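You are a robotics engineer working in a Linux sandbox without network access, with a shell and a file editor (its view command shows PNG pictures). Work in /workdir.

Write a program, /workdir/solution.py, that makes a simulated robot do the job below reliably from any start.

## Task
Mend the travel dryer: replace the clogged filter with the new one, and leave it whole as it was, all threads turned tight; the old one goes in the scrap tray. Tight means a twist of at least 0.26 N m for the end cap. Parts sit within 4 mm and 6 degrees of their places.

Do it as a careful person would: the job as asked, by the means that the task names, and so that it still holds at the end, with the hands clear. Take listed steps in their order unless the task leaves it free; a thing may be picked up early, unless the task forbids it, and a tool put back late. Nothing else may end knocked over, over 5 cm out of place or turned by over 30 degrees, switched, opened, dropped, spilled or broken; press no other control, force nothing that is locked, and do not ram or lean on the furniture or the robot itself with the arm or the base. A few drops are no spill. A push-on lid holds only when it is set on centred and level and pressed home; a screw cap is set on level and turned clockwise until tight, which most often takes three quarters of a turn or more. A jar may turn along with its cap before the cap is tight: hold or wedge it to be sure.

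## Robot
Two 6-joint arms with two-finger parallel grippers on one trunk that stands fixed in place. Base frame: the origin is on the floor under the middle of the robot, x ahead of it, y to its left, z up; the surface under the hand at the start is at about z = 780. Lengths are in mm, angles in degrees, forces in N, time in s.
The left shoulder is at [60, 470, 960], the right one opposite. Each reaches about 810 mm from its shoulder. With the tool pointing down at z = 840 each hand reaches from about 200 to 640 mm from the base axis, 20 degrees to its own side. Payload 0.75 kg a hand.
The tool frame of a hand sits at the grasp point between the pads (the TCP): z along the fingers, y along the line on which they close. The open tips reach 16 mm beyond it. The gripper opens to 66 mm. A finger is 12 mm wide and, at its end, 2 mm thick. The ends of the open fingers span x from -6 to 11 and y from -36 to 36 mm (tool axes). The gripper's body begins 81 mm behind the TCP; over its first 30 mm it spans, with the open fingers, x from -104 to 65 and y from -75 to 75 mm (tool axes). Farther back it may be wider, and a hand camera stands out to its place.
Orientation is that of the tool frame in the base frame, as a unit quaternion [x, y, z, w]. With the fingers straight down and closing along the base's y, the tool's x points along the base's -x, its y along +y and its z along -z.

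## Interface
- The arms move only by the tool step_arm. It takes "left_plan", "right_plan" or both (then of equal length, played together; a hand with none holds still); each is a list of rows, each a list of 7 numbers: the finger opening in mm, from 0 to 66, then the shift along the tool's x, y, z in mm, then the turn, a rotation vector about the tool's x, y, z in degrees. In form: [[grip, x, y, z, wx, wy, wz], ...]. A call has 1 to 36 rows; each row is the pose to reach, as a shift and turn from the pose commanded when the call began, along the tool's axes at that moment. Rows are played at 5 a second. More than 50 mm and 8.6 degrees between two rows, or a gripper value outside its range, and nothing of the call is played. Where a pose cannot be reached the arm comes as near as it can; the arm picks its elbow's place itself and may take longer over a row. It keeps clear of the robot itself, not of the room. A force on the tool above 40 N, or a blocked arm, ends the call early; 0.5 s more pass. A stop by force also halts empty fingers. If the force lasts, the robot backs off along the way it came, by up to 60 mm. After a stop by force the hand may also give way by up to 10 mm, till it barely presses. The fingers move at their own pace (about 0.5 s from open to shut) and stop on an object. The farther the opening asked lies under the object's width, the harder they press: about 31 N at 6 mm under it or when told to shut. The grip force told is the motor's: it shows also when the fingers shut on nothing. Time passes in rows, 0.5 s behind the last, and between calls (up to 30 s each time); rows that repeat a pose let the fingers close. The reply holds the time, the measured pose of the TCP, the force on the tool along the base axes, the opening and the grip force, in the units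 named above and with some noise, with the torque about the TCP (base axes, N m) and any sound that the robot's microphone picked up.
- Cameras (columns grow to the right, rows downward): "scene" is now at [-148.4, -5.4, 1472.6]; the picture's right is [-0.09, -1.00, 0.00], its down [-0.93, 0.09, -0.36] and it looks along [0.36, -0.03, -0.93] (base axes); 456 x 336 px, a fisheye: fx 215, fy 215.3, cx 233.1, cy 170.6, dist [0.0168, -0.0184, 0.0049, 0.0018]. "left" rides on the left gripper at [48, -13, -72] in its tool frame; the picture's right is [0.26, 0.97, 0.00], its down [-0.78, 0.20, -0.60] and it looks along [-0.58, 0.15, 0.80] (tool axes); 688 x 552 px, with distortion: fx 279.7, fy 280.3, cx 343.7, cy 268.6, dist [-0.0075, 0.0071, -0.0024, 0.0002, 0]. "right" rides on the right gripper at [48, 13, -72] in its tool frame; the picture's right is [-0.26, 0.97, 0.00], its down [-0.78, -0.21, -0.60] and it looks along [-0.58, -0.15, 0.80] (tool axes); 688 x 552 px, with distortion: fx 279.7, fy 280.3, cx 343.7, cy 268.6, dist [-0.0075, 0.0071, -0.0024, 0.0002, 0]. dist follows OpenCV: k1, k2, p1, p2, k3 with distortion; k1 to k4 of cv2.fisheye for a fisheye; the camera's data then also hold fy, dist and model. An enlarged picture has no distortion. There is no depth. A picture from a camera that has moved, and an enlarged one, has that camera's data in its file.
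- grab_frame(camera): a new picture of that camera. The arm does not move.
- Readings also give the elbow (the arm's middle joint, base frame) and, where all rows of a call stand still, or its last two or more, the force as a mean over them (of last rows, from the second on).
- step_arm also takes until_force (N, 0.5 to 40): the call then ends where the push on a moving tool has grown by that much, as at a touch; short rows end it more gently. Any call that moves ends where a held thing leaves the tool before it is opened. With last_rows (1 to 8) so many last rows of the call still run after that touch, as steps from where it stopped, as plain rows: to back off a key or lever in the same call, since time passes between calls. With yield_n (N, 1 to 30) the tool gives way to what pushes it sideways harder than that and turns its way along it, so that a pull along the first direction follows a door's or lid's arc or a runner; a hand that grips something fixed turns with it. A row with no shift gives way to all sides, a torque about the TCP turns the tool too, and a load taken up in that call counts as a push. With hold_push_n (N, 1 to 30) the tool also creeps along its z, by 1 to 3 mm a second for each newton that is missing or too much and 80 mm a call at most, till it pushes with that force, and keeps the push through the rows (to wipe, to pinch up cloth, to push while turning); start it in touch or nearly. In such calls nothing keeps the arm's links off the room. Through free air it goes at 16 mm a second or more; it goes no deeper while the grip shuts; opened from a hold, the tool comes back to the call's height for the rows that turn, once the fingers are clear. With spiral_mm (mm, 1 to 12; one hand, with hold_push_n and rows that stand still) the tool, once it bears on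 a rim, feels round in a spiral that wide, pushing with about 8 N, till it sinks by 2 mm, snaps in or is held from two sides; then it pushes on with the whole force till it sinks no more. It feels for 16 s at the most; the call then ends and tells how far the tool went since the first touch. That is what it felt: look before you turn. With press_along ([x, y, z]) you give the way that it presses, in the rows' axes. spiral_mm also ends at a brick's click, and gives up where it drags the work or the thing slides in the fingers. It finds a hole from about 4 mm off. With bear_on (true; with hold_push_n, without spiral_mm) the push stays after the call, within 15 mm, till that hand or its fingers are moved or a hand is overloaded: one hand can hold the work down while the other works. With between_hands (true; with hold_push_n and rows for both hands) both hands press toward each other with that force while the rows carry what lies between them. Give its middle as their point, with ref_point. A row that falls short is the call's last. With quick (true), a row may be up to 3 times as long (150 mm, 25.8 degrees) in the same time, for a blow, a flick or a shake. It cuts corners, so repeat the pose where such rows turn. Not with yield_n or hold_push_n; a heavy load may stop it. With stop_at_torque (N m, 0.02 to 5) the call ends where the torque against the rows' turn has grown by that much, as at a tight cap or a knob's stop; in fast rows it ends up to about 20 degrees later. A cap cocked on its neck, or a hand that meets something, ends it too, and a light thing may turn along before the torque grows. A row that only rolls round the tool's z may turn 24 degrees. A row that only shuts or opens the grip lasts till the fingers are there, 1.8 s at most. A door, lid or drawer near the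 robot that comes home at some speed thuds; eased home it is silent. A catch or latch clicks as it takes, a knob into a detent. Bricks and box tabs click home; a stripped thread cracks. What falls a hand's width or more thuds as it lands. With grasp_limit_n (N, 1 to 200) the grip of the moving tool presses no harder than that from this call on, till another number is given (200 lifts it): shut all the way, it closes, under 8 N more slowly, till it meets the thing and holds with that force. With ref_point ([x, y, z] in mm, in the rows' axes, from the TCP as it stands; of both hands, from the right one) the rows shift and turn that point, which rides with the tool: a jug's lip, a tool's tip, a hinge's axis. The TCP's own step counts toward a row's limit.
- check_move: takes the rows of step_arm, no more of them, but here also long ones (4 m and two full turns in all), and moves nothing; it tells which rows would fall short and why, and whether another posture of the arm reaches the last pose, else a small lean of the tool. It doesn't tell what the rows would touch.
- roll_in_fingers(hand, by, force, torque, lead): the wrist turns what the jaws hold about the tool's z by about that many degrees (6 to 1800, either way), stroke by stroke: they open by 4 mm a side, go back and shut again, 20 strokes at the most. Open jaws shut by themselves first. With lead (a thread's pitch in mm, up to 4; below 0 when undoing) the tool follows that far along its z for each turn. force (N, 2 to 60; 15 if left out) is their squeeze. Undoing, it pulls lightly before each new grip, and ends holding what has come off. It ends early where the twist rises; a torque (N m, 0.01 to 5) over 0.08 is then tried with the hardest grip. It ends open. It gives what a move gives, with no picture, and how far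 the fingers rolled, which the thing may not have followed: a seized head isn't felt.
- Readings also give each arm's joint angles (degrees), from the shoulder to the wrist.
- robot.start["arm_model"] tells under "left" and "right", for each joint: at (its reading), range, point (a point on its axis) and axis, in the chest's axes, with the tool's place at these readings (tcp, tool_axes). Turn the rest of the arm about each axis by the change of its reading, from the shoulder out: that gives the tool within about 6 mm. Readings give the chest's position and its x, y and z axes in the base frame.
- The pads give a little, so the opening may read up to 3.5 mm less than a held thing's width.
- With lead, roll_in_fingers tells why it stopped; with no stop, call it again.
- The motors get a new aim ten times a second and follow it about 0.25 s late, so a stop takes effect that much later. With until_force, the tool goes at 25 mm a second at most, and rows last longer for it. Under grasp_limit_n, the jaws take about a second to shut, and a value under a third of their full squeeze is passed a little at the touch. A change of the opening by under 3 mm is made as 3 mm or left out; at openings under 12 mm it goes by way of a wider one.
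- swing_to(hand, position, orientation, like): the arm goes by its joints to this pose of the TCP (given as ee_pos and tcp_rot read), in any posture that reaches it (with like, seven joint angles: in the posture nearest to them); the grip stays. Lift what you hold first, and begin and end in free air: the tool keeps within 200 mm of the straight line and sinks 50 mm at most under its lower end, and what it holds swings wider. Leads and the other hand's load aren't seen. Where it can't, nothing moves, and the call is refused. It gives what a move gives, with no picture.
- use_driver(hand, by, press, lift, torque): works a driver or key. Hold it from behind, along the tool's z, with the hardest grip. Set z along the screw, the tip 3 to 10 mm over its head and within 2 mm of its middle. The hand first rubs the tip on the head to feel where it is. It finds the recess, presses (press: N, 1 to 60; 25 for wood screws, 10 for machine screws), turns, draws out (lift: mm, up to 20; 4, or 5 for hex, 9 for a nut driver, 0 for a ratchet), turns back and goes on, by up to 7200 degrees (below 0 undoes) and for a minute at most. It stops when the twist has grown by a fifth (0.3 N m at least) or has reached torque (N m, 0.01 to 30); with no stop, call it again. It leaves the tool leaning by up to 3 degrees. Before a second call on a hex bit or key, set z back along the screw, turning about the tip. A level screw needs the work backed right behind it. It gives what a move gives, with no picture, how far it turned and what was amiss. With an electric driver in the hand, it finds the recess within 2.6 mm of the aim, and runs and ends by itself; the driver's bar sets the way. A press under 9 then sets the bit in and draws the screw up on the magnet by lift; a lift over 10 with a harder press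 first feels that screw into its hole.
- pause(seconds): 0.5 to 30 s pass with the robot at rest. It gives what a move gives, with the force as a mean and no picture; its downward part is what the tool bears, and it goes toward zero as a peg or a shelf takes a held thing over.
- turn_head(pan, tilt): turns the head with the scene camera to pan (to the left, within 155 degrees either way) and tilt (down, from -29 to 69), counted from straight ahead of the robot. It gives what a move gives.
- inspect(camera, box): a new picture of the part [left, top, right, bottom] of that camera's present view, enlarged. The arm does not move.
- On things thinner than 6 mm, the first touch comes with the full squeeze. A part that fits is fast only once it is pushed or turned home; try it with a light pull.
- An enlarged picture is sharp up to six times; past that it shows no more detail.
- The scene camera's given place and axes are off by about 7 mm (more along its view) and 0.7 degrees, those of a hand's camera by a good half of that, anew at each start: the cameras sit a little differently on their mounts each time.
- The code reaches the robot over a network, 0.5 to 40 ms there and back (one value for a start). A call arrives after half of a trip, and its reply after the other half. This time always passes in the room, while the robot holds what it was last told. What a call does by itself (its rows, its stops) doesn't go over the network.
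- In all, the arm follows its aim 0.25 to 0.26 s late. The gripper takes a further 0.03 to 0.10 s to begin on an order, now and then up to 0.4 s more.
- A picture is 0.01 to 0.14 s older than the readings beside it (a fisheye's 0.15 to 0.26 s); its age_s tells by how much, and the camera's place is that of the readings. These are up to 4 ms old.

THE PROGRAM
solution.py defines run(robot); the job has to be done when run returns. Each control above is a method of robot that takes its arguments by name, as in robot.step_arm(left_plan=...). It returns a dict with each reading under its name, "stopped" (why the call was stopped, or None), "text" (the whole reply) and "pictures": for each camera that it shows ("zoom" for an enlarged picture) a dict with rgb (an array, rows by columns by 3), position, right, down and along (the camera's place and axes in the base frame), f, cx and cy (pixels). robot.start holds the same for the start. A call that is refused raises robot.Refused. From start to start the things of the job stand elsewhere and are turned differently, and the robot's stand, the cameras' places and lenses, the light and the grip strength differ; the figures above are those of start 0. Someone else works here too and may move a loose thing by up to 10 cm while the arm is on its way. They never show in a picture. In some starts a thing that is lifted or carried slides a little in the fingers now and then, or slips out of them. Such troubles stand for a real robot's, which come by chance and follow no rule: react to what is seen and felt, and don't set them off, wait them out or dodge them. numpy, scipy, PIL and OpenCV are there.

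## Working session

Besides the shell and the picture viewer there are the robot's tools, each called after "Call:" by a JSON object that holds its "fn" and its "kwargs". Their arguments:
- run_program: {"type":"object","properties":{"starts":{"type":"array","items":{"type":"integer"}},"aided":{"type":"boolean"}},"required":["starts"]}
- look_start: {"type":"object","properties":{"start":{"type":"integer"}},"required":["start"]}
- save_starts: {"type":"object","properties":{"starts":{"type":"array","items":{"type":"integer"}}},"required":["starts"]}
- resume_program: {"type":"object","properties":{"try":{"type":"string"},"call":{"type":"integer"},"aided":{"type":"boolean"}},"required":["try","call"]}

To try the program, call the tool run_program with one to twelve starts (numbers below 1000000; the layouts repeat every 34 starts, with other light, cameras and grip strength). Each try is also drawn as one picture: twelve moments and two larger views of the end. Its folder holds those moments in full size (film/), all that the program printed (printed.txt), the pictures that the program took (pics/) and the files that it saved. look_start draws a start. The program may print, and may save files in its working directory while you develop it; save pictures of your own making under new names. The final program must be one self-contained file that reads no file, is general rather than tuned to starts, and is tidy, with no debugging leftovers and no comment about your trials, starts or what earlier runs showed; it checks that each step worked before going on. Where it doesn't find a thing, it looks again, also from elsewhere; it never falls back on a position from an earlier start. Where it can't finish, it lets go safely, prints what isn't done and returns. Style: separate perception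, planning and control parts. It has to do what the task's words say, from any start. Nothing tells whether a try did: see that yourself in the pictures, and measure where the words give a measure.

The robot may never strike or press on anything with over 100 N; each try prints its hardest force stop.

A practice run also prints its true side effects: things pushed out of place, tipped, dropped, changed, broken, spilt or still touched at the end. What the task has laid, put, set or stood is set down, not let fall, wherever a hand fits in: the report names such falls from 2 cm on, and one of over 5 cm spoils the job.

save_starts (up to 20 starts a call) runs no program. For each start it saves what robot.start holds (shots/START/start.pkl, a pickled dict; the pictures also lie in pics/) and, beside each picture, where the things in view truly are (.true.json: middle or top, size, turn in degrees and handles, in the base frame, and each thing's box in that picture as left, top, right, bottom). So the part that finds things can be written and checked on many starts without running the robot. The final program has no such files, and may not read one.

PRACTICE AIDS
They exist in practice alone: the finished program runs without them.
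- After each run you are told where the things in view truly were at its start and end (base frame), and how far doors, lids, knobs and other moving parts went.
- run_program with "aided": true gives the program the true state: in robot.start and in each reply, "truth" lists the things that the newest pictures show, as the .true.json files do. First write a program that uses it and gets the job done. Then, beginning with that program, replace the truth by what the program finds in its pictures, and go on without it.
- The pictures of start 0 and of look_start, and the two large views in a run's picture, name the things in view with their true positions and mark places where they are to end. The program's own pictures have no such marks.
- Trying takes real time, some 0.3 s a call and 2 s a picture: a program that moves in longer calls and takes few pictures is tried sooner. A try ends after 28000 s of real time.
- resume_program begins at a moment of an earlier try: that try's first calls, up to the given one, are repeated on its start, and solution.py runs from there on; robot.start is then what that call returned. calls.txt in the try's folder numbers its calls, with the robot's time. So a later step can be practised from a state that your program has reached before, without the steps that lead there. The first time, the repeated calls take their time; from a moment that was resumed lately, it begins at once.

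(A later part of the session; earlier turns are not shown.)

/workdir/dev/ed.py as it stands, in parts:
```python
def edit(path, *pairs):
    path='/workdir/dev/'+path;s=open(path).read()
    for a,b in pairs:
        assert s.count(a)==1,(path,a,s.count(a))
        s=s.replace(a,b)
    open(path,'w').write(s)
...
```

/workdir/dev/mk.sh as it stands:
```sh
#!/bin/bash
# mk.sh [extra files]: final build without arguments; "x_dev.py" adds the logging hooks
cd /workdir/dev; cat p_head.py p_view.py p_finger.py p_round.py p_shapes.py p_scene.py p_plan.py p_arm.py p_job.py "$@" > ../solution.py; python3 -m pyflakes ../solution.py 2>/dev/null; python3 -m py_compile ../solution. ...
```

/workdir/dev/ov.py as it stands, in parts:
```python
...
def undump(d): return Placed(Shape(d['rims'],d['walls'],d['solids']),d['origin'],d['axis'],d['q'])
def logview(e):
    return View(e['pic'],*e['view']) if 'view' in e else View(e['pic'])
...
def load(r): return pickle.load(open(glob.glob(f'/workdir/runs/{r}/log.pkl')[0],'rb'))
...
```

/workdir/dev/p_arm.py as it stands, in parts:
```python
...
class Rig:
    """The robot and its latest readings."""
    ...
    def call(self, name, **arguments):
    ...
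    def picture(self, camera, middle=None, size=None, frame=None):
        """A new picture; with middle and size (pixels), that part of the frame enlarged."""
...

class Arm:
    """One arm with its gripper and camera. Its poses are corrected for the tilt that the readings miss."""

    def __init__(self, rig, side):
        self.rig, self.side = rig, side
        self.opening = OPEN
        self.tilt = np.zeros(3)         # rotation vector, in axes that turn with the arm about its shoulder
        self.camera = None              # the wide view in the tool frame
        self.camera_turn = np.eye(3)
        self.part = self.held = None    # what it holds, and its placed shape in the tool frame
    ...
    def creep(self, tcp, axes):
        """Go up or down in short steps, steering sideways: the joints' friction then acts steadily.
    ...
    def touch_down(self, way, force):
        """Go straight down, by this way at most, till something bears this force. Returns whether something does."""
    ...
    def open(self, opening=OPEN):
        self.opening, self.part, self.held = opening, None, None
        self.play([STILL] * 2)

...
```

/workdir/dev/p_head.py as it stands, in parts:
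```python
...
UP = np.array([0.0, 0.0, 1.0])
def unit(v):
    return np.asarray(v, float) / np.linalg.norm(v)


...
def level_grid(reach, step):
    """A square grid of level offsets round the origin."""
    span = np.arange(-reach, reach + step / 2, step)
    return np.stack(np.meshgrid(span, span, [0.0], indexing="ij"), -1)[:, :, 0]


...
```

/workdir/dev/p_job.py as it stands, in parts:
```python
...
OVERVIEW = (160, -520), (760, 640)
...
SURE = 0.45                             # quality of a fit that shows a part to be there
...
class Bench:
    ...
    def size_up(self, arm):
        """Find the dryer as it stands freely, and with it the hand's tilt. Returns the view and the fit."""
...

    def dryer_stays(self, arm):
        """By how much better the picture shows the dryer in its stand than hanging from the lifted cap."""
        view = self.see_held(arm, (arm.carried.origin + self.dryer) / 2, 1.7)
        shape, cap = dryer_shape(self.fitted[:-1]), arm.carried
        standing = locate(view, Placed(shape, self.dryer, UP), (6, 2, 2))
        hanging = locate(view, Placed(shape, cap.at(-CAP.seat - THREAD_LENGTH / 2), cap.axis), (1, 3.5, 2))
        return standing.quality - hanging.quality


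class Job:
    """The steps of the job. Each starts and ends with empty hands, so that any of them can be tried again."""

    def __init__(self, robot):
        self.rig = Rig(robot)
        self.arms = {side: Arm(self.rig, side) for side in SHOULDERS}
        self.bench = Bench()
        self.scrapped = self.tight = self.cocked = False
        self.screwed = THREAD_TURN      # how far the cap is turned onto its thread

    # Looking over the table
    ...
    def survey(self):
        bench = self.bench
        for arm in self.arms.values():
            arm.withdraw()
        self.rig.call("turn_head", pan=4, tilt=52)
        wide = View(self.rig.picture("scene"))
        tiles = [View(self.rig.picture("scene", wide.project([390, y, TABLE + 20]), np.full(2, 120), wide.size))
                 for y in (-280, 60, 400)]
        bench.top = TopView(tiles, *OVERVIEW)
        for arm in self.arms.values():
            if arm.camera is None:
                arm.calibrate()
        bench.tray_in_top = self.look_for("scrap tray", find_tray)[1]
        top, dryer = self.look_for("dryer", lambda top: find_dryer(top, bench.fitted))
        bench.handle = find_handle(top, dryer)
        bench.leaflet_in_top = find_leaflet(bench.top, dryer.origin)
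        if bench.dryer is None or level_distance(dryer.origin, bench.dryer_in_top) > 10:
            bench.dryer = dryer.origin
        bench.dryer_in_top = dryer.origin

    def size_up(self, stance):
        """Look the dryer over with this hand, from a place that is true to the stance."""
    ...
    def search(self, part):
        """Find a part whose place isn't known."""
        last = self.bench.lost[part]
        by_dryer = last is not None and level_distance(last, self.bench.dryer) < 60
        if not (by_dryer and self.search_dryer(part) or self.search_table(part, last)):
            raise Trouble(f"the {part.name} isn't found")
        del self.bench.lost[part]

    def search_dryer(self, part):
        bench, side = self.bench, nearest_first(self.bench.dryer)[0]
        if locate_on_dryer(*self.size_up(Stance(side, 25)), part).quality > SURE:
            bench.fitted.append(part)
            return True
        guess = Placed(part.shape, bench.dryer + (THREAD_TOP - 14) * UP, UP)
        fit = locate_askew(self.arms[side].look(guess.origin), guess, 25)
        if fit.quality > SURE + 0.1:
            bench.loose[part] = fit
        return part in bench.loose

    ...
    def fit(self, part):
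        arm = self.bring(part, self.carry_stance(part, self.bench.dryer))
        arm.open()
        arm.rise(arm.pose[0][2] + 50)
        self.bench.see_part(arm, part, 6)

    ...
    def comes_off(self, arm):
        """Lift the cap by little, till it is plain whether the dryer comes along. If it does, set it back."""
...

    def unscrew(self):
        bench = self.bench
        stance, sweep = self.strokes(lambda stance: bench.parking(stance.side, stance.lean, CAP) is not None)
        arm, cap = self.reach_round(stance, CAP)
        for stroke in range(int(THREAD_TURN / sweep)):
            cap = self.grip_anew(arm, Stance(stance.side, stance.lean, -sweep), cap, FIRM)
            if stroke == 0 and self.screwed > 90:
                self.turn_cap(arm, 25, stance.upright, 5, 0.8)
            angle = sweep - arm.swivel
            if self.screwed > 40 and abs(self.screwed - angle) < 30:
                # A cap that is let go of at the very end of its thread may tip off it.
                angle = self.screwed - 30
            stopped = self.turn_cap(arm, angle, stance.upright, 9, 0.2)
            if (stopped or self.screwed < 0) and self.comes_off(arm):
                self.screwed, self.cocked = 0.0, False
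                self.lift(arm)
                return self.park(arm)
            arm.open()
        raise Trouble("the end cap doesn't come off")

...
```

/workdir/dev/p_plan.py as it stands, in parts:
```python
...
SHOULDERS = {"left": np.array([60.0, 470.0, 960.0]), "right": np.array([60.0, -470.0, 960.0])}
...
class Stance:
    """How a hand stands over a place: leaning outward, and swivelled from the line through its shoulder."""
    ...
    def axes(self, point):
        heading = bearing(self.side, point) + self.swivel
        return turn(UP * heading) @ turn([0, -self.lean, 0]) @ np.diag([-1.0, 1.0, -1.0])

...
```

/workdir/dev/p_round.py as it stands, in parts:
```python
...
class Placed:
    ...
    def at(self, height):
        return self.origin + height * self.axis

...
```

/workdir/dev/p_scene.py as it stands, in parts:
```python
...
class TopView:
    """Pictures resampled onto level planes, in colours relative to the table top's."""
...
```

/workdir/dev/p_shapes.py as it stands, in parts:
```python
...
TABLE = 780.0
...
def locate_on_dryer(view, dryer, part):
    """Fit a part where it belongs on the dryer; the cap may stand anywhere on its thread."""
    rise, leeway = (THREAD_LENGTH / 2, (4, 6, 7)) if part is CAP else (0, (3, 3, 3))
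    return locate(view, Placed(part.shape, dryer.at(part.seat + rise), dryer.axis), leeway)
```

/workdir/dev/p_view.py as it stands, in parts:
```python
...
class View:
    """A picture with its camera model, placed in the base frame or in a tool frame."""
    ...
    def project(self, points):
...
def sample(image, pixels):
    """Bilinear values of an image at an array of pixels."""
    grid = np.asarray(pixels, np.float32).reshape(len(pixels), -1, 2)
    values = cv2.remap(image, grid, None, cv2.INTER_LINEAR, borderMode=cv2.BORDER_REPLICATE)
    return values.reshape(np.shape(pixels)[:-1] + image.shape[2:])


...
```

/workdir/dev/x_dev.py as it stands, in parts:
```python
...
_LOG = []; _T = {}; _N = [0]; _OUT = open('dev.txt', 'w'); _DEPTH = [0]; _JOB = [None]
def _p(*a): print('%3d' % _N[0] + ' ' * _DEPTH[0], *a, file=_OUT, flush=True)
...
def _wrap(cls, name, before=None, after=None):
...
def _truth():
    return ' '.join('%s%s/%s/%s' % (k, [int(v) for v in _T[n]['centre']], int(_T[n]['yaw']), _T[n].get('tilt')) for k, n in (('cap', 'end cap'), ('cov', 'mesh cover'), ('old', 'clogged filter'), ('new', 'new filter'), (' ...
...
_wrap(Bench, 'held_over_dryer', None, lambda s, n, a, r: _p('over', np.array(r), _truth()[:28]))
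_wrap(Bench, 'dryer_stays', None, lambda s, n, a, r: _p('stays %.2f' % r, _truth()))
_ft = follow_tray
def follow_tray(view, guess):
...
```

View /tmp/v.png

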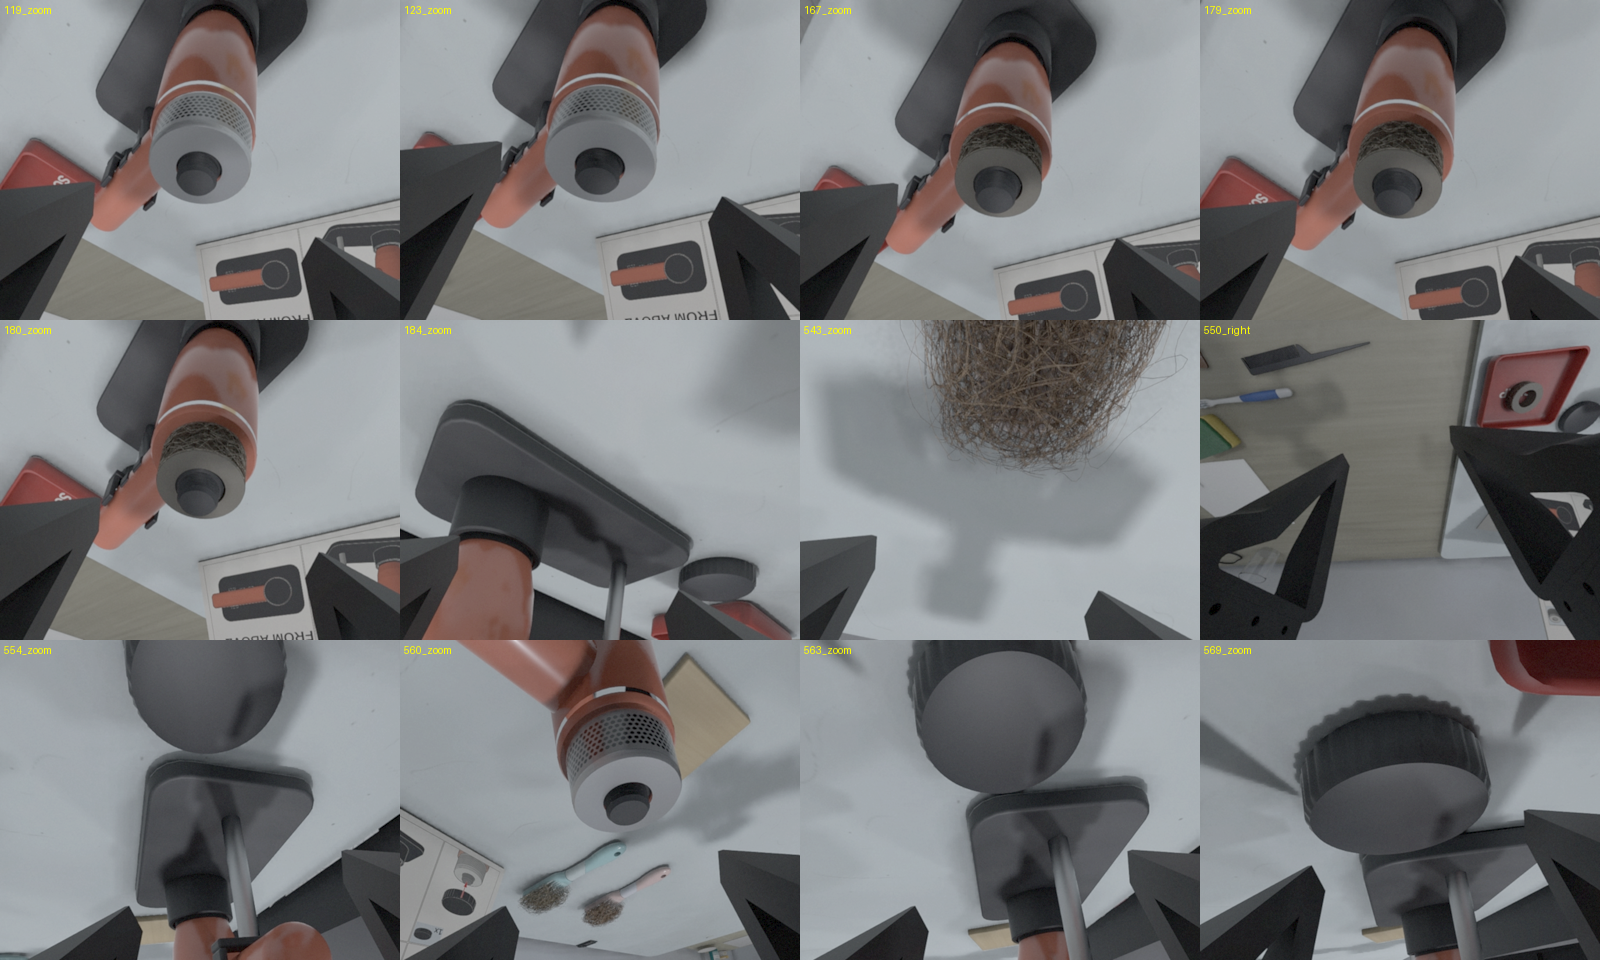

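```bash
cd /workdir; cat dev/tl.py | head -30; cat dev/y14.py; cat > dev/t25.py <<'E'
"""model-free lift test on logged lifts"""
exec(open('/workdir/dev/ov.py').read().split("if __name__")[0])
import re,json
from PIL import Image
def paint(view, points):
    red, green, _ = np.moveaxis(sample(view.smooth, view.project(points)), -1, 0)
    return np.clip(((red - green) / (red + green + 20) - 0.08) / 0.08, 0, 1)
def shift(a,b): return 0.5*np.abs(a-b).sum()/np.hypot(*np.gradient(a)).sum()
def camview(pic): return View(pic,np.zeros(3),np.eye(3))
ims=[]
for d in ['040_start142','040_start146']:
    T=open(f'/workdir/runs/{d}/dev.txt').read().split('\n');L=load(d);seq=[]
    for k,l in enumerate(T):
        if 'screwed' in l and seq or k==len(T)-1:
            if len(seq)>1:
                e=L[seq[0][0]];v=logview(e);cap=undump(e['fits'][0]['fit'])
                grid=(cap.at(-30)+level_grid(45,.5)-v.position)@v.axes.T
                P=[paint(camview(L[i]['pic']),grid) for i,_ in seq]
                print(d,*['dz%.0f:%.2f'%(z-seq[0][1],shift(P[0],p)) for (i,z),p in zip(seq[1:],P[1:])]);ims.append(np.dstack([P[0],P[min(3,len(P)-1)],P[0]*0]))
            seq=[]
        m=re.search(r'stays \S+ cap\[\d+,\d+,(\d+)',l)
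        if m: seq.append((int(re.search(r'#(\d+)',T[k-1])[1]),int(m[1])))
    if d.endswith('142'): g142=grid
P=[]
for n in ('081','084','088'):
    pic=json.load(open(f'/workdir/runs/042_start1022/pics/{n}_zoom.json'));pic['rgb']=np.array(Image.open(f'/workdir/runs/042_start1022/pics/{n}_zoom.png').convert('RGB'));print(pic['position'])
    P.append(paint(camview(pic),g142))
print('1022',shift(P[0],P[1]),shift(P[0],P[2]));ims.append(np.dstack([P[0],P[2],P[0]*0]))
Image.fromarray((np.hstack(ims)*255).astype(np.uint8)).resize((len(ims)*270,270)).save('/tmp/v.png')
E
dev/mk.sh; python3 dev/t25.py
```

```text
"""dev helpers: load perception modules, logs, overlays"""
import pickle,glob,sys,time
for f in ('p_head','p_view','p_finger','p_round','p_shapes','p_scene'):
    exec(open(f'/workdir/dev/{f}.py').read())
np.set_printoptions(precision=2,suppress=True,linewidth=170)
def toolpose(r,h): return np.array(r[h+'_ee_pos']),Rotation.from_quat(r[h+'_tcp_rot']).as_matrix()
def toolview(pic,r,h,mount=None):
    p,R=toolpose(r,h); ax=picture_axes(pic)@R
    if mount is None: return View(pic,R.T@(pic['position']-p),ax)
    return View(pic,mount[0],ax@mount[1])
def mount_of(pic,r,h):
    v=toolview(pic,r,h);a=v.axes.copy();p=v.position.copy();q=calibrate_mount(v,r[h+'_grip_width'])
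    return (v.position,a.T@v.axes),q,v.position-p
def overlay(v,fits,s=1.0,g=1.5,txt=''):
    im=(255*(v.rgb[...,::-1]/255)**(1/g)).astype(np.uint8); im=cv2.resize(im,None,fx=s,fy=s,interpolation=cv2.INTER_CUBIC if s>1 else cv2.INTER_AREA)
    for k,f in enumerate(fits):
        P,u,n,c=f.edges(v)
        if not len(P): continue
        o,ct=find_edges(v,u,n,c,2)
        for x,oo,cc in zip(u,o,ct):
            cv2.circle(im,tuple(np.round(((x+.5)*s-.5)*16).astype(int)),14,(0,255,0) if abs(oo)<1 and cc>.04 else (255,0,255),-1,cv2.LINE_AA,4)
    cv2.putText(im,txt,(3,14),0,.45,(0,255,255),1)
    return im
def mont(ims,cols,out='/tmp/v.png'):
    w=max(i.shape[1] for i in ims); H=max(i.shape[0] for i in ims)
    ims=[cv2.copyMakeBorder(i,0,H-i.shape[0],0,w-i.shape[1],0) for i in ims]
    while len(ims)%cols: ims.append(ims[0]*0)
    cv2.imwrite(out,np.vstack([np.hstack(ims[i:i+cols]) for i in range(0,len(ims),cols)]))
def comes_off(self, arm):
    tcp, axes = arm.pose
    for rise in (6, 10, 14, 18):
        arm.creep(tcp + rise * UP, axes); self.bench.dryer_stays(arm)
    arm.touch_down(40, 3); self.bench.dryer_stays(arm)
_tc = Job.turn_cap
def turn_cap(self, arm, angle, *a):
    r = _tc(self, arm, angle, *a)
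    if self.screwed < 1070 and 'a' not in _T or self.screwed < 300 and 'b' not in _T:
        _T['a'] = 1
        if self.screwed < 300: _T['b'] = 1
        comes_off(self, arm)
    return r
Job.turn_cap = turn_cap
def park(self, arm): raise SystemError('enough')
Job.park = park
040_start142 dz3:0.17 dz7:0.34 dz12:0.45 dz10:0.70
040_start142 dz1:0.18 dz4:0.29 dz9:0.34 dz7:0.74
040_start142 dz7:0.42
040_start146 dz5:0.43 dz9:0.61 dz13:0.71 dz-4:1.01
040_start146 dz5:0.11 dz9:0.16 dz11:0.15 dz-6:0.56
[342.3, 31.6, 1044.8]
[342.1, 31.0, 1048.3]
[342.3, 31.0, 1051.9]
1022 0.24380326 0.4102245
```

View /tmp/v.png

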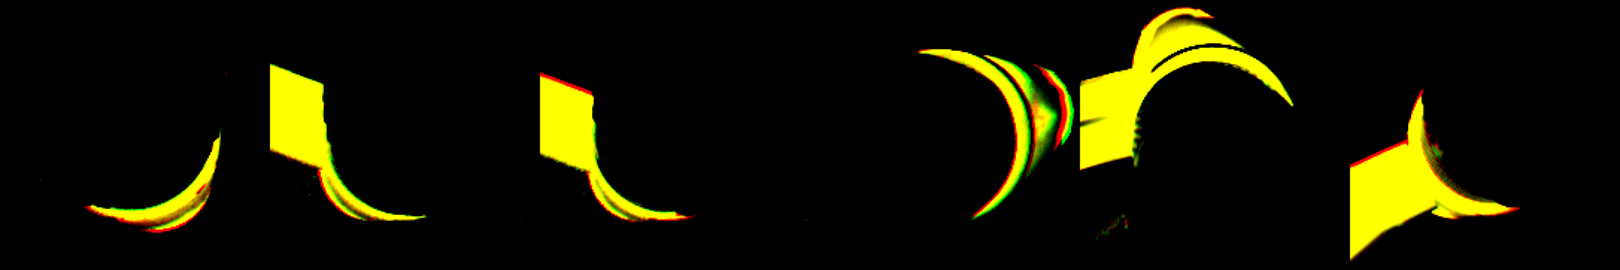

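```bash
cd /workdir/dev; cat ed.py; python3 - <<'E'
exec(open('ed.py').read())
s=open('p_job.py').read()
a=s.index("\n    def dryer_stays(self, arm):"); b=s.index("\n\nclass Job:")
s=s[:a]+s[b:]
a=s.index("    def comes_off(self, arm):"); b=s.index("    def unscrew(self):")
s=s[:a]+'''    def comes_off(self, arm):
        """Lift the cap a little, while the head watches whether the dryer comes along. If it does, set it back."""
        middle = self.bench.dryer_in_top - 45 * UP
        before = self.head.look(middle, 70)
        tcp, axes = arm.pose
        if arm.creep(tcp + 15 * UP, axes) and dryer_rise(before, self.head.look(middle, 70), middle) < 7:
            return True
        arm.touch_down(40, 3)
        return False

'''+s[b:]
open('p_job.py','w').write(s)
edit('p_job.py',
('''        self.rig.call("turn_head", pan=4, tilt=52)
        wide = View(self.rig.picture("scene"))
        tiles = [View(self.rig.picture("scene", wide.project([390, y, TABLE + 20]), np.full(2, 120), wide.size))
                 for y in (-280, 60, 400)]
        bench.top = TopView(tiles, *OVERVIEW)
''','''        self.head.face_table()
        bench.top = TopView([self.head.look([390, y, TABLE + 20], 120) for y in (-280, 60, 400)], *OVERVIEW)
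'''),
('''        self.rig = Rig(robot)
        self.arms = {side: Arm(self.rig, side) for side in SHOULDERS}
''','''        rig = Rig(robot)
        self.head = Head(rig)
        self.arms = {side: Arm(rig, side) for side in SHOULDERS}
'''),
('''        if locate_on_dryer(*self.size_up(Stance(side, 25)), part).quality > SURE:
            bench.fitted.append(part)
            return True
''','''        view, dryer = self.size_up(Stance(side, 25))
        if locate_on_dryer(view, dryer, part).quality > SURE:
            bench.fitted.append(part)
            return True
'''),
('''        if fit.quality > SURE + 0.1:
''','''        rivals = [locate_on_dryer(view, dryer, outermost).quality for outermost in bench.fitted[-1:]]
        if fit.quality > max([SURE + 0.1, *rivals]):
'''))
edit('p_arm.py',('''class Arm:
''','''class Head:
    """The head and its camera."""

    def __init__(self, rig):
        self.rig = rig
        self.wide = None

    def face_table(self):
        self.rig.call("turn_head", pan=4, tilt=52)
        self.wide = View(self.rig.picture("scene"))

    def look(self, point, size):
        """A view of so many of the wide view's pixels about a point, enlarged."""
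        return View(self.rig.picture("scene", self.wide.project(point), np.full(2, size), self.wide.size))


class Arm:
'''))
s=open('p_shapes.py').read()
s+='''

def dryer_rise(before, after, middle):
    """How far the dryer's orange body has risen between two views from the same place."""
    across = unit(np.cross(UP, middle - before.position))
    points = middle + level_grid(80, 1) @ [across, UP, 0 * UP]

    def paint(view, rise):
        red, green, _ = np.moveaxis(sample(view.smooth, view.project(points + rise * UP)), -1, 0)
        return np.clip(10 * (red - green) / (red + green + 20) - 1, 0, 1)

    return min(range(-4, 25), key=lambda rise: np.abs(paint(after, rise) - paint(before, 0)).sum())
'''
open('p_shapes.py','w').write(s)
edit('x_dev.py',("_wrap(Bench, 'dryer_stays', None, lambda s, n, a, r: _p('stays %.2f' % r, _truth()))\n",
"_dr = dryer_rise\ndef dryer_rise(a, b, m):\n    r = _dr(a, b, m); _LOG[-1]['rise'] = m; _p('#%d' % (len(_LOG) - 1), 'rise', r, _truth()); return r\n"))
E
grep -n "self.rig" p_job.py; cat > y15.py <<'E'
_tc = Job.turn_cap
def turn_cap(self, arm, angle, *a):
    r = _tc(self, arm, angle, *a)
    if self.screwed < 1000 and 'a' not in _T or 0 < self.screwed < 300 and 'b' not in _T:
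        _T['a'] = 1
        if self.screwed < 300: _T['b'] = 1
        _p('FORCED')
        if self.comes_off(arm): arm.touch_down(40, 3)
    return r
Job.turn_cap = turn_cap
def park(self, arm): raise SystemError('enough')
Job.park = park
E
cd ..; dev/mk.sh x_dev.py y15.py
```

```text
def edit(path, *pairs):
    path='/workdir/dev/'+path;s=open(path).read()
    for a,b in pairs:
        assert s.count(a)==1,(path,a,s.count(a))
        s=s.replace(a,b)
    open(path,'w').write(s)
def between(path,a,b,new):
    path='/workdir/dev/'+path;s=open(path).read();i=s.index(a);j=s.index(b,i) if b else len(s)
    open(path,'w').write(s[:i]+new+s[j:])
```

Call:
{"fn": "run_program", "kwargs": {"starts": [206,207,210,228,231,232], "aided": true}}

```text
start 206: the program ran to its end; ended at 140 s after 93 calls; force stops 0; side effects: td cap is still touched; picture: runs/044_start206/film.png
truly, at the start (base frame, mm): dryer stand middle [321.0, 34.0, 838.0], turned -83.0 degrees; cordless travel dryer middle [323.0, 14.0, 872.0], turned -83.0 degrees; new filter middle [316.0, 223.0, 799.0], turned -76.0 degrees; mesh cover middle [316.0, 74.0, 932.0], turned -83.0 degrees; end cap middle [316.0, 74.0, 952.0], turned -83.0 degrees; scrap tray top [319.0, -218.0, 784.0], turned -89.0 degrees; scrap tray middle [319.0, -218.0, 793.0], turned -89.0 degrees; filter board middle [316.0, 223.0, 784.0], turned -76.0 degrees
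truly, at the end (base frame, mm): dryer stand middle [321.0, 34.0, 838.0], turned -83.0 degrees; cordless travel dryer middle [324.0, 13.0, 872.0], turned -82.0 degrees; new filter middle [316.0, 223.0, 799.0], turned -76.0 degrees; mesh cover middle [316.0, 72.0, 932.0], turned -85.0 degrees; end cap middle [314.0, 73.0, 1005.0], turned 75.0 degrees; scrap tray top [319.0, -218.0, 784.0], turned -89.0 degrees; filter board middle [316.0, 223.0, 784.0], turned -76.0 degrees; scrap tray middle [319.0, -218.0, 793.0], turned -89.0 degrees; tail comb middle [245.0, -570.0, 759.0], turned -82.0 degrees; dryer leaflet middle [669.0, 24.0, 913.0], turned -105.0 degrees
 **k)
             ~~^^^^^^^^^^^^^^^
  File "solution.py", line 1641, in unscrew
    return self.park(arm)
           ~~~~~~~~~^^^^^
  File "solution.py", line 1849, in park
    def park(self, arm): raise SystemError('enough')
                         ^^^^^^^^^^^^^^^^^^^^^^^^^^^
SystemError: enough

start 207: the program ran to its end; ended at 205 s after 128 calls; force stops 0; side effects: td cap is still touched; picture: runs/044_start207/film.png
truly, at the start (base frame, mm): dryer stand middle [455.0, -83.0, 838.0], turned -77.0 degrees; cordless travel dryer middle [459.0, -103.0, 872.0], turned -77.0 degrees; new filter middle [397.0, 121.0, 799.0], turned -114.0 degrees; mesh cover middle [446.0, -44.0, 932.0], turned -77.0 degrees; end cap middle [446.0, -44.0, 952.0], turned -77.0 degrees; scrap tray top [351.0, -303.0, 784.0], turned -89.0 degrees; filter board middle [397.0, 121.0, 784.0], turned -114.0 degrees; scrap tray middle [351.0, -303.0, 793.0], turned -89.0 degrees
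truly, at the end (base frame, mm): dryer stand middle [455.0, -83.0, 838.0], turned -77.0 degrees; cordless travel dryer middle [459.0, -103.0, 872.0], turned -76.0 degrees; new filter middle [397.0, 121.0, 799.0], turned -114.0 degrees; mesh cover middle [444.0, -45.0, 932.0], turned -77.0 degrees; end cap middle [444.0, -42.0, 1012.0], turned 1.0 degrees; clogged filter middle [445.0, -45.0, 931.0], turned -78.0 degrees; scrap tray top [351.0, -303.0, 784.0], turned -89.0 degrees; filter board middle [397.0, 121.0, 784.0], turned -114.0 degrees; dryer leaflet middle [701.0, -109.0, 913.0], turned -90.0 degrees; scrap tray middle [351.0, -303.0, 793.0], turned -89.0 degrees; hairbrush middle [624.0, 240.0, 796.0], turned 1.0 degrees; hair clump middle [696.0, 242.0, 814.0]; hairbrush middle [613.0, 386.0, 796.0], turned 9.0 degrees
truly, parts that move: sideboard top drawer slides from 0 (shut) to 400 (open) mm: 0 at the start, 0 to 0 on the way, 0 at the end
 **k)
             ~~^^^^^^^^^^^^^^^
  File "solution.py", line 1641, in unscrew
    return self.park(arm)
           ~~~~~~~~~^^^^^
  File "solution.py", line 1849, in park
    def park(self, arm): raise SystemError('enough')
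                         ^^^^^^^^^^^^^^^^^^^^^^^^^^^
SystemError: enough

start 210: the program ran to its end; ended at 124 s after 85 calls; force stops 0; side effects: td cap is still touched; picture: runs/044_start210/film.png
truly, at the start (base frame, mm): dryer stand middle [426.0, 126.0, 838.0], turned -107.0 degrees; cordless travel dryer middle [420.0, 106.0, 872.0], turned -107.0 degrees; new filter middle [450.0, 342.0, 799.0], turned -74.0 degrees; mesh cover middle [438.0, 164.0, 932.0], turned -107.0 degrees; end cap middle [438.0, 164.0, 952.0], turned -107.0 degrees; scrap tray top [398.0, -93.0, 784.0], turned -77.0 degrees; filter board middle [450.0, 342.0, 784.0], turned -74.0 degrees; tail comb middle [345.0, -470.0, 759.0], turned -82.0 degrees
truly, at the end (base frame, mm): dryer stand middle [426.0, 126.0, 838.0], turned -107.0 degrees; cordless travel dryer middle [420.0, 105.0, 872.0], turned -107.0 degrees; new filter middle [450.0, 342.0, 799.0], turned -74.0 degrees; mesh cover middle [437.0, 163.0, 932.0], turned -96.0 degrees; end cap middle [437.0, 164.0, 1002.0], turned 51.0 degrees; scrap tray top [398.0, -93.0, 784.0], turned -77.0 degrees; filter board middle [450.0, 342.0, 784.0], turned -74.0 degrees; tail comb middle [345.0, -470.0, 759.0], turned -82.0 degrees; scrap tray middle [398.0, -93.0, 793.0], turned -77.0 degrees; dryer leaflet middle [773.0, 115.0, 913.0], turned -81.0 degrees; hairbrush middle [674.0, 440.0, 796.0], turned 1.0 degrees
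truly, parts that move: sideboard top drawer slides from 0 (shut) to 400 (open) mm: 0 at the start, 0 to 0 on the way, 0 at the end
 **k)
             ~~^^^^^^^^^^^^^^^
  File "solution.py", line 1641, in unscrew
    return self.park(arm)
           ~~~~~~~~~^^^^^
  File "solution.py", line 1849, in park
    def park(self, arm): raise SystemError('enough')
                         ^^^^^^^^^^^^^^^^^^^^^^^^^^^
SystemError: enough

start 228: the program ran to its end; ended at 193 s after 119 calls; force stops 0; side effects: td cap is still touched; picture: runs/044_start228/film.png
truly, at the start (base frame, mm): dryer stand middle [424.0, 57.0, 838.0], turned -147.0 degrees; cordless travel dryer middle [406.0, 46.0, 872.0], turned -147.0 degrees; new filter middle [422.0, 268.0, 799.0], turned -86.0 degrees; mesh cover middle [457.0, 79.0, 932.0], turned -147.0 degrees; end cap middle [457.0, 79.0, 952.0], turned -147.0 degrees; scrap tray top [410.0, -131.0, 784.0], turned -102.0 degrees; scrap tray middle [410.0, -131.0, 793.0], turned -102.0 degrees; filter board middle [422.0, 268.0, 784.0], turned -86.0 degrees
truly, at the end (base frame, mm): dryer stand middle [424.0, 57.0, 838.0], turned -147.0 degrees; cordless travel dryer middle [406.0, 47.0, 872.0], turned -147.0 degrees; new filter middle [422.0, 268.0, 799.0], turned -86.0 degrees; mesh cover middle [458.0, 80.0, 932.0], turned -150.0 degrees; end cap middle [460.0, 82.0, 1017.0], turned -55.0 degrees; clogged filter middle [457.0, 79.0, 931.0], turned -149.0 degrees; scrap tray top [410.0, -131.0, 784.0], turned -102.0 degrees; filter board middle [422.0, 268.0, 784.0], turned -86.0 degrees; scrap tray middle [410.0, -131.0, 793.0], turned -102.0 degrees; dryer leaflet middle [769.0, 47.0,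 913.0], turned -107.0 degrees; tail comb middle [345.0, -520.0, 759.0], turned -82.0 degrees
truly, parts that move: sideboard top drawer slides from 0 (shut) to 400 (open) mm: 0 at the start, 0 to 0 on the way, 0 at the end
 **k)
             ~~^^^^^^^^^^^^^^^
  File "solution.py", line 1641, in unscrew
    return self.park(arm)
           ~~~~~~~~~^^^^^
  File "solution.py", line 1849, in park
    def park(self, arm): raise SystemError('enough')
                         ^^^^^^^^^^^^^^^^^^^^^^^^^^^
SystemError: enough

start 231: the program ran to its end; ended at 138 s after 92 calls; force stops 0; side effects: td cap is still touched; picture: runs/044_start231/film.png
truly, at the start (base frame, mm): dryer stand middle [386.0, 166.0, 838.0], turned -81.0 degrees; cordless travel dryer middle [389.0, 146.0, 872.0], turned -81.0 degrees; new filter middle [387.0, 335.0, 799.0], turned -102.0 degrees; mesh cover middle [380.0, 205.0, 932.0], turned -81.0 degrees; end cap middle [380.0, 205.0, 952.0], turned -81.0 degrees; scrap tray top [354.0, -66.0, 784.0], turned -95.0 degrees; tail comb middle [295.0, -470.0, 759.0], turned -82.0 degrees; filter board middle [387.0, 335.0, 784.0], turned -102.0 degrees
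truly, at the end (base frame, mm): dryer stand middle [386.0, 166.0, 838.0], turned -81.0 degrees; cordless travel dryer middle [390.0, 145.0, 872.0], turned -81.0 degrees; new filter middle [387.0, 335.0, 799.0], turned -102.0 degrees; mesh cover middle [381.0, 203.0, 932.0], turned -84.0 degrees; end cap middle [380.0, 204.0, 1008.0], turned 73.0 degrees; scrap tray top [354.0, -66.0, 784.0], turned -95.0 degrees; filter board middle [387.0, 335.0, 784.0], turned -102.0 degrees; tail comb middle [295.0, -470.0, 759.0], turned -82.0 degrees; dryer leaflet middle [665.0, 117.0, 913.0], turned -70.0 degrees; scrap tray middle [354.0, -66.0, 793.0], turned -95.0 degrees; hairbrush middle [624.0, 440.0, 796.0], turned 1.0 degrees; hair clump middle [696.0, 442.0, 814.0]
truly, parts that move: sideboard top drawer slides from 0 (shut) to 400 (open) mm: 0 at the start, 0 to 0 on the way, 0 at the end
 **k)
             ~~^^^^^^^^^^^^^^^
  File "solution.py", line 1641, in unscrew
    return self.park(arm)
           ~~~~~~~~~^^^^^
  File "solution.py", line 1849, in park
    def park(self, arm): raise SystemError('enough')
                         ^^^^^^^^^^^^^^^^^^^^^^^^^^^
SystemError: enough

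start 232: the program ran to its end; ended at 143 s after 99 calls; force stops 0; side effects: td cap is still touched; picture: runs/044_start232/film.png
truly, at the start (base frame, mm): dryer stand middle [293.0, 76.0, 838.0], turned -88.0 degrees; cordless travel dryer middle [294.0, 55.0, 872.0], turned -88.0 degrees; new filter middle [292.0, 281.0, 799.0], turned -83.0 degrees; mesh cover middle [292.0, 116.0, 932.0], turned -88.0 degrees; end cap middle [292.0, 116.0, 952.0], turned -88.0 degrees; scrap tray top [313.0, -133.0, 784.0], turned -68.0 degrees; filter board middle [292.0, 281.0, 784.0], turned -83.0 degrees; hairbrush middle [574.0, 390.0, 796.0], turned 1.0 degrees; hair clump middle [646.0, 392.0, 814.0]; hairbrush middle [563.0, 536.0, 796.0], turned 9.0 degrees; hair clump middle [635.0, 548.0, 816.0]; tail comb middle [245.0, -520.0, 759.0], turned -82.0 degrees
truly, at the end (base frame, mm): dryer stand middle [293.0, 76.0, 838.0], turned -88.0 degrees; cordless travel dryer middle [295.0, 54.0, 872.0], turned -88.0 degrees; new filter middle [292.0, 281.0, 799.0], turned -83.0 degrees; mesh cover middle [291.0, 115.0, 932.0], turned -92.0 degrees; end cap middle [291.0, 117.0, 1006.0], turned 71.0 degrees; scrap tray top [313.0, -133.0, 784.0], turned -68.0 degrees; filter board middle [292.0, 281.0, 784.0], turned -83.0 degrees; tail comb middle [245.0, -520.0, 759.0], turned -82.0 degrees; scrap tray middle [313.0, -133.0, 793.0], turned -68.0 degrees; dryer leaflet middle [633.0, 26.0, 913.0], turned -97.0 degrees
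truly, parts that move: sideboard top drawer slides from 0 (shut) to 400 (open) mm: 0 at the start, 0 to 0 on the way, 0 at the end
 **k)
             ~~^^^^^^^^^^^^^^^
  File "solution.py", line 1641, in unscrew
    return self.park(arm)
           ~~~~~~~~~^^^^^
  File "solution.py", line 1849, in park
    def park(self, arm): raise SystemError('enough')
                         ^^^^^^^^^^^^^^^^^^^^^^^^^^^
SystemError: enough
```

```bash
cd /workdir; for d in runs/044_*; do echo $d; grep -E "FORCED| rise " $d/dev.txt | sed -E 's/cov\[.*dry/dry/' | paste -s | sed -E 's/\s+/ /g'; done; python3 - <<'E'
import pickle,glob,numpy as np
from PIL import Image
ims=[]
for d in sorted(glob.glob('/workdir/runs/044_*')):
    L=pickle.load(open(d+'/log.pkl','rb'));I=[i for i,e in enumerate(L) if 'rise' in e]
    ims.append(np.vstack([np.array(Image.fromarray((0.5*L[i-1]['pic']['rgb']+0.5*L[i]['pic']['rgb']).astype(np.uint8)).resize((250,250))) for i in (I[0],I[-1])]))
Image.fromarray(np.hstack(ims)).point(lambda v:int(255*(v/255)**0.7)).save('/tmp/v.png')
E
```

```text
runs/044_start206
 39 FORCED 47 #12 rise 15 cap[315,73,968]/-132/0 dry[324,13,886]/-82/0 61 FORCED 70 #16 rise 16 cap[316,74,971]/126/1 dry[323,14,886]/-82/1 91 #19 rise 1 cap[314,73,973]/75/1 dry[324,13,872]/-82/0
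runs/044_start207
 42 FORCED 50 #12 rise 11 cap[445,-44,962]/43/0 dry[460,-102,882]/-76/0 86 FORCED 99 #20 rise 15 cap[446,-45,971]/36/1 dry[458,-103,886]/-77/0 125 #25 rise 1 cap[445,-45,977]/0/1 dry[459,-103,872]/-76/0
runs/044_start210
 36 FORCED 45 #11 rise 17 cap[437,164,969]/-157/0 dry[421,105,887]/-106/0 58 FORCED 66 #15 rise 15 cap[438,164,972]/101/0 dry[421,106,886]/-107/0 83 #18 rise 0 cap[438,164,973]/51/1 dry[420,105,872]/-107/0
runs/044_start228
 43 FORCED 49 #12 rise 15 cap[458,78,968]/-27/0 dry[407,47,887]/-148/0 84 FORCED 90 #20 rise 15 cap[458,77,974]/-23/1 dry[407,46,889]/-147/1 117 #25 rise 0 cap[461,82,980]/-56/1 dry[406,47,872]/-147/0
runs/044_start231
 38 FORCED 49 #12 rise 16 cap[380,205,969]/-132/0 dry[389,145,887]/-81/0 65 FORCED 75 #16 rise 16 cap[380,205,972]/125/0 dry[389,145,887]/-81/0 90 #19 rise 0 cap[380,204,973]/73/1 dry[390,145,872]/-81/0
runs/044_start232
 41 FORCED 52 #12 rise 17 cap[293,115,970]/-138/0 dry[294,54,888]/-88/0 65 FORCED 75 #16 rise 14 cap[292,116,971]/121/0 dry[295,55,886]/-87/0 97 #19 rise 0 cap[293,115,972]/71/1 dry[295,54,872]/-88/0
```

View /tmp/v.png

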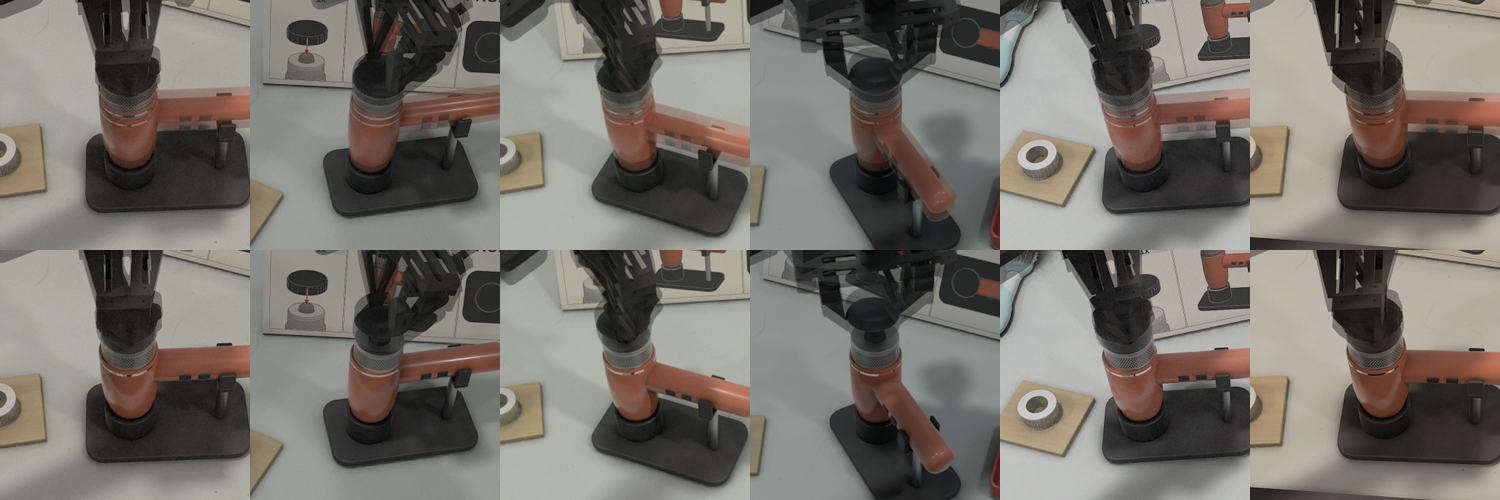

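```bash
cd /workdir; sed -i 's/self.head.look(middle, 70), middle) < 7:/self.head.look(middle, 70), middle) < 6:/' dev/p_job.py; dev/mk.sh; awk 'length>120' solution.py | wc -l; grep -n -i -E "truth|pickle|debug|trial" solution.py; tail -3 solution.py; cp solution.py dev/final_045.py
```

```text
0

def run(robot):
    Job(robot).do()
```

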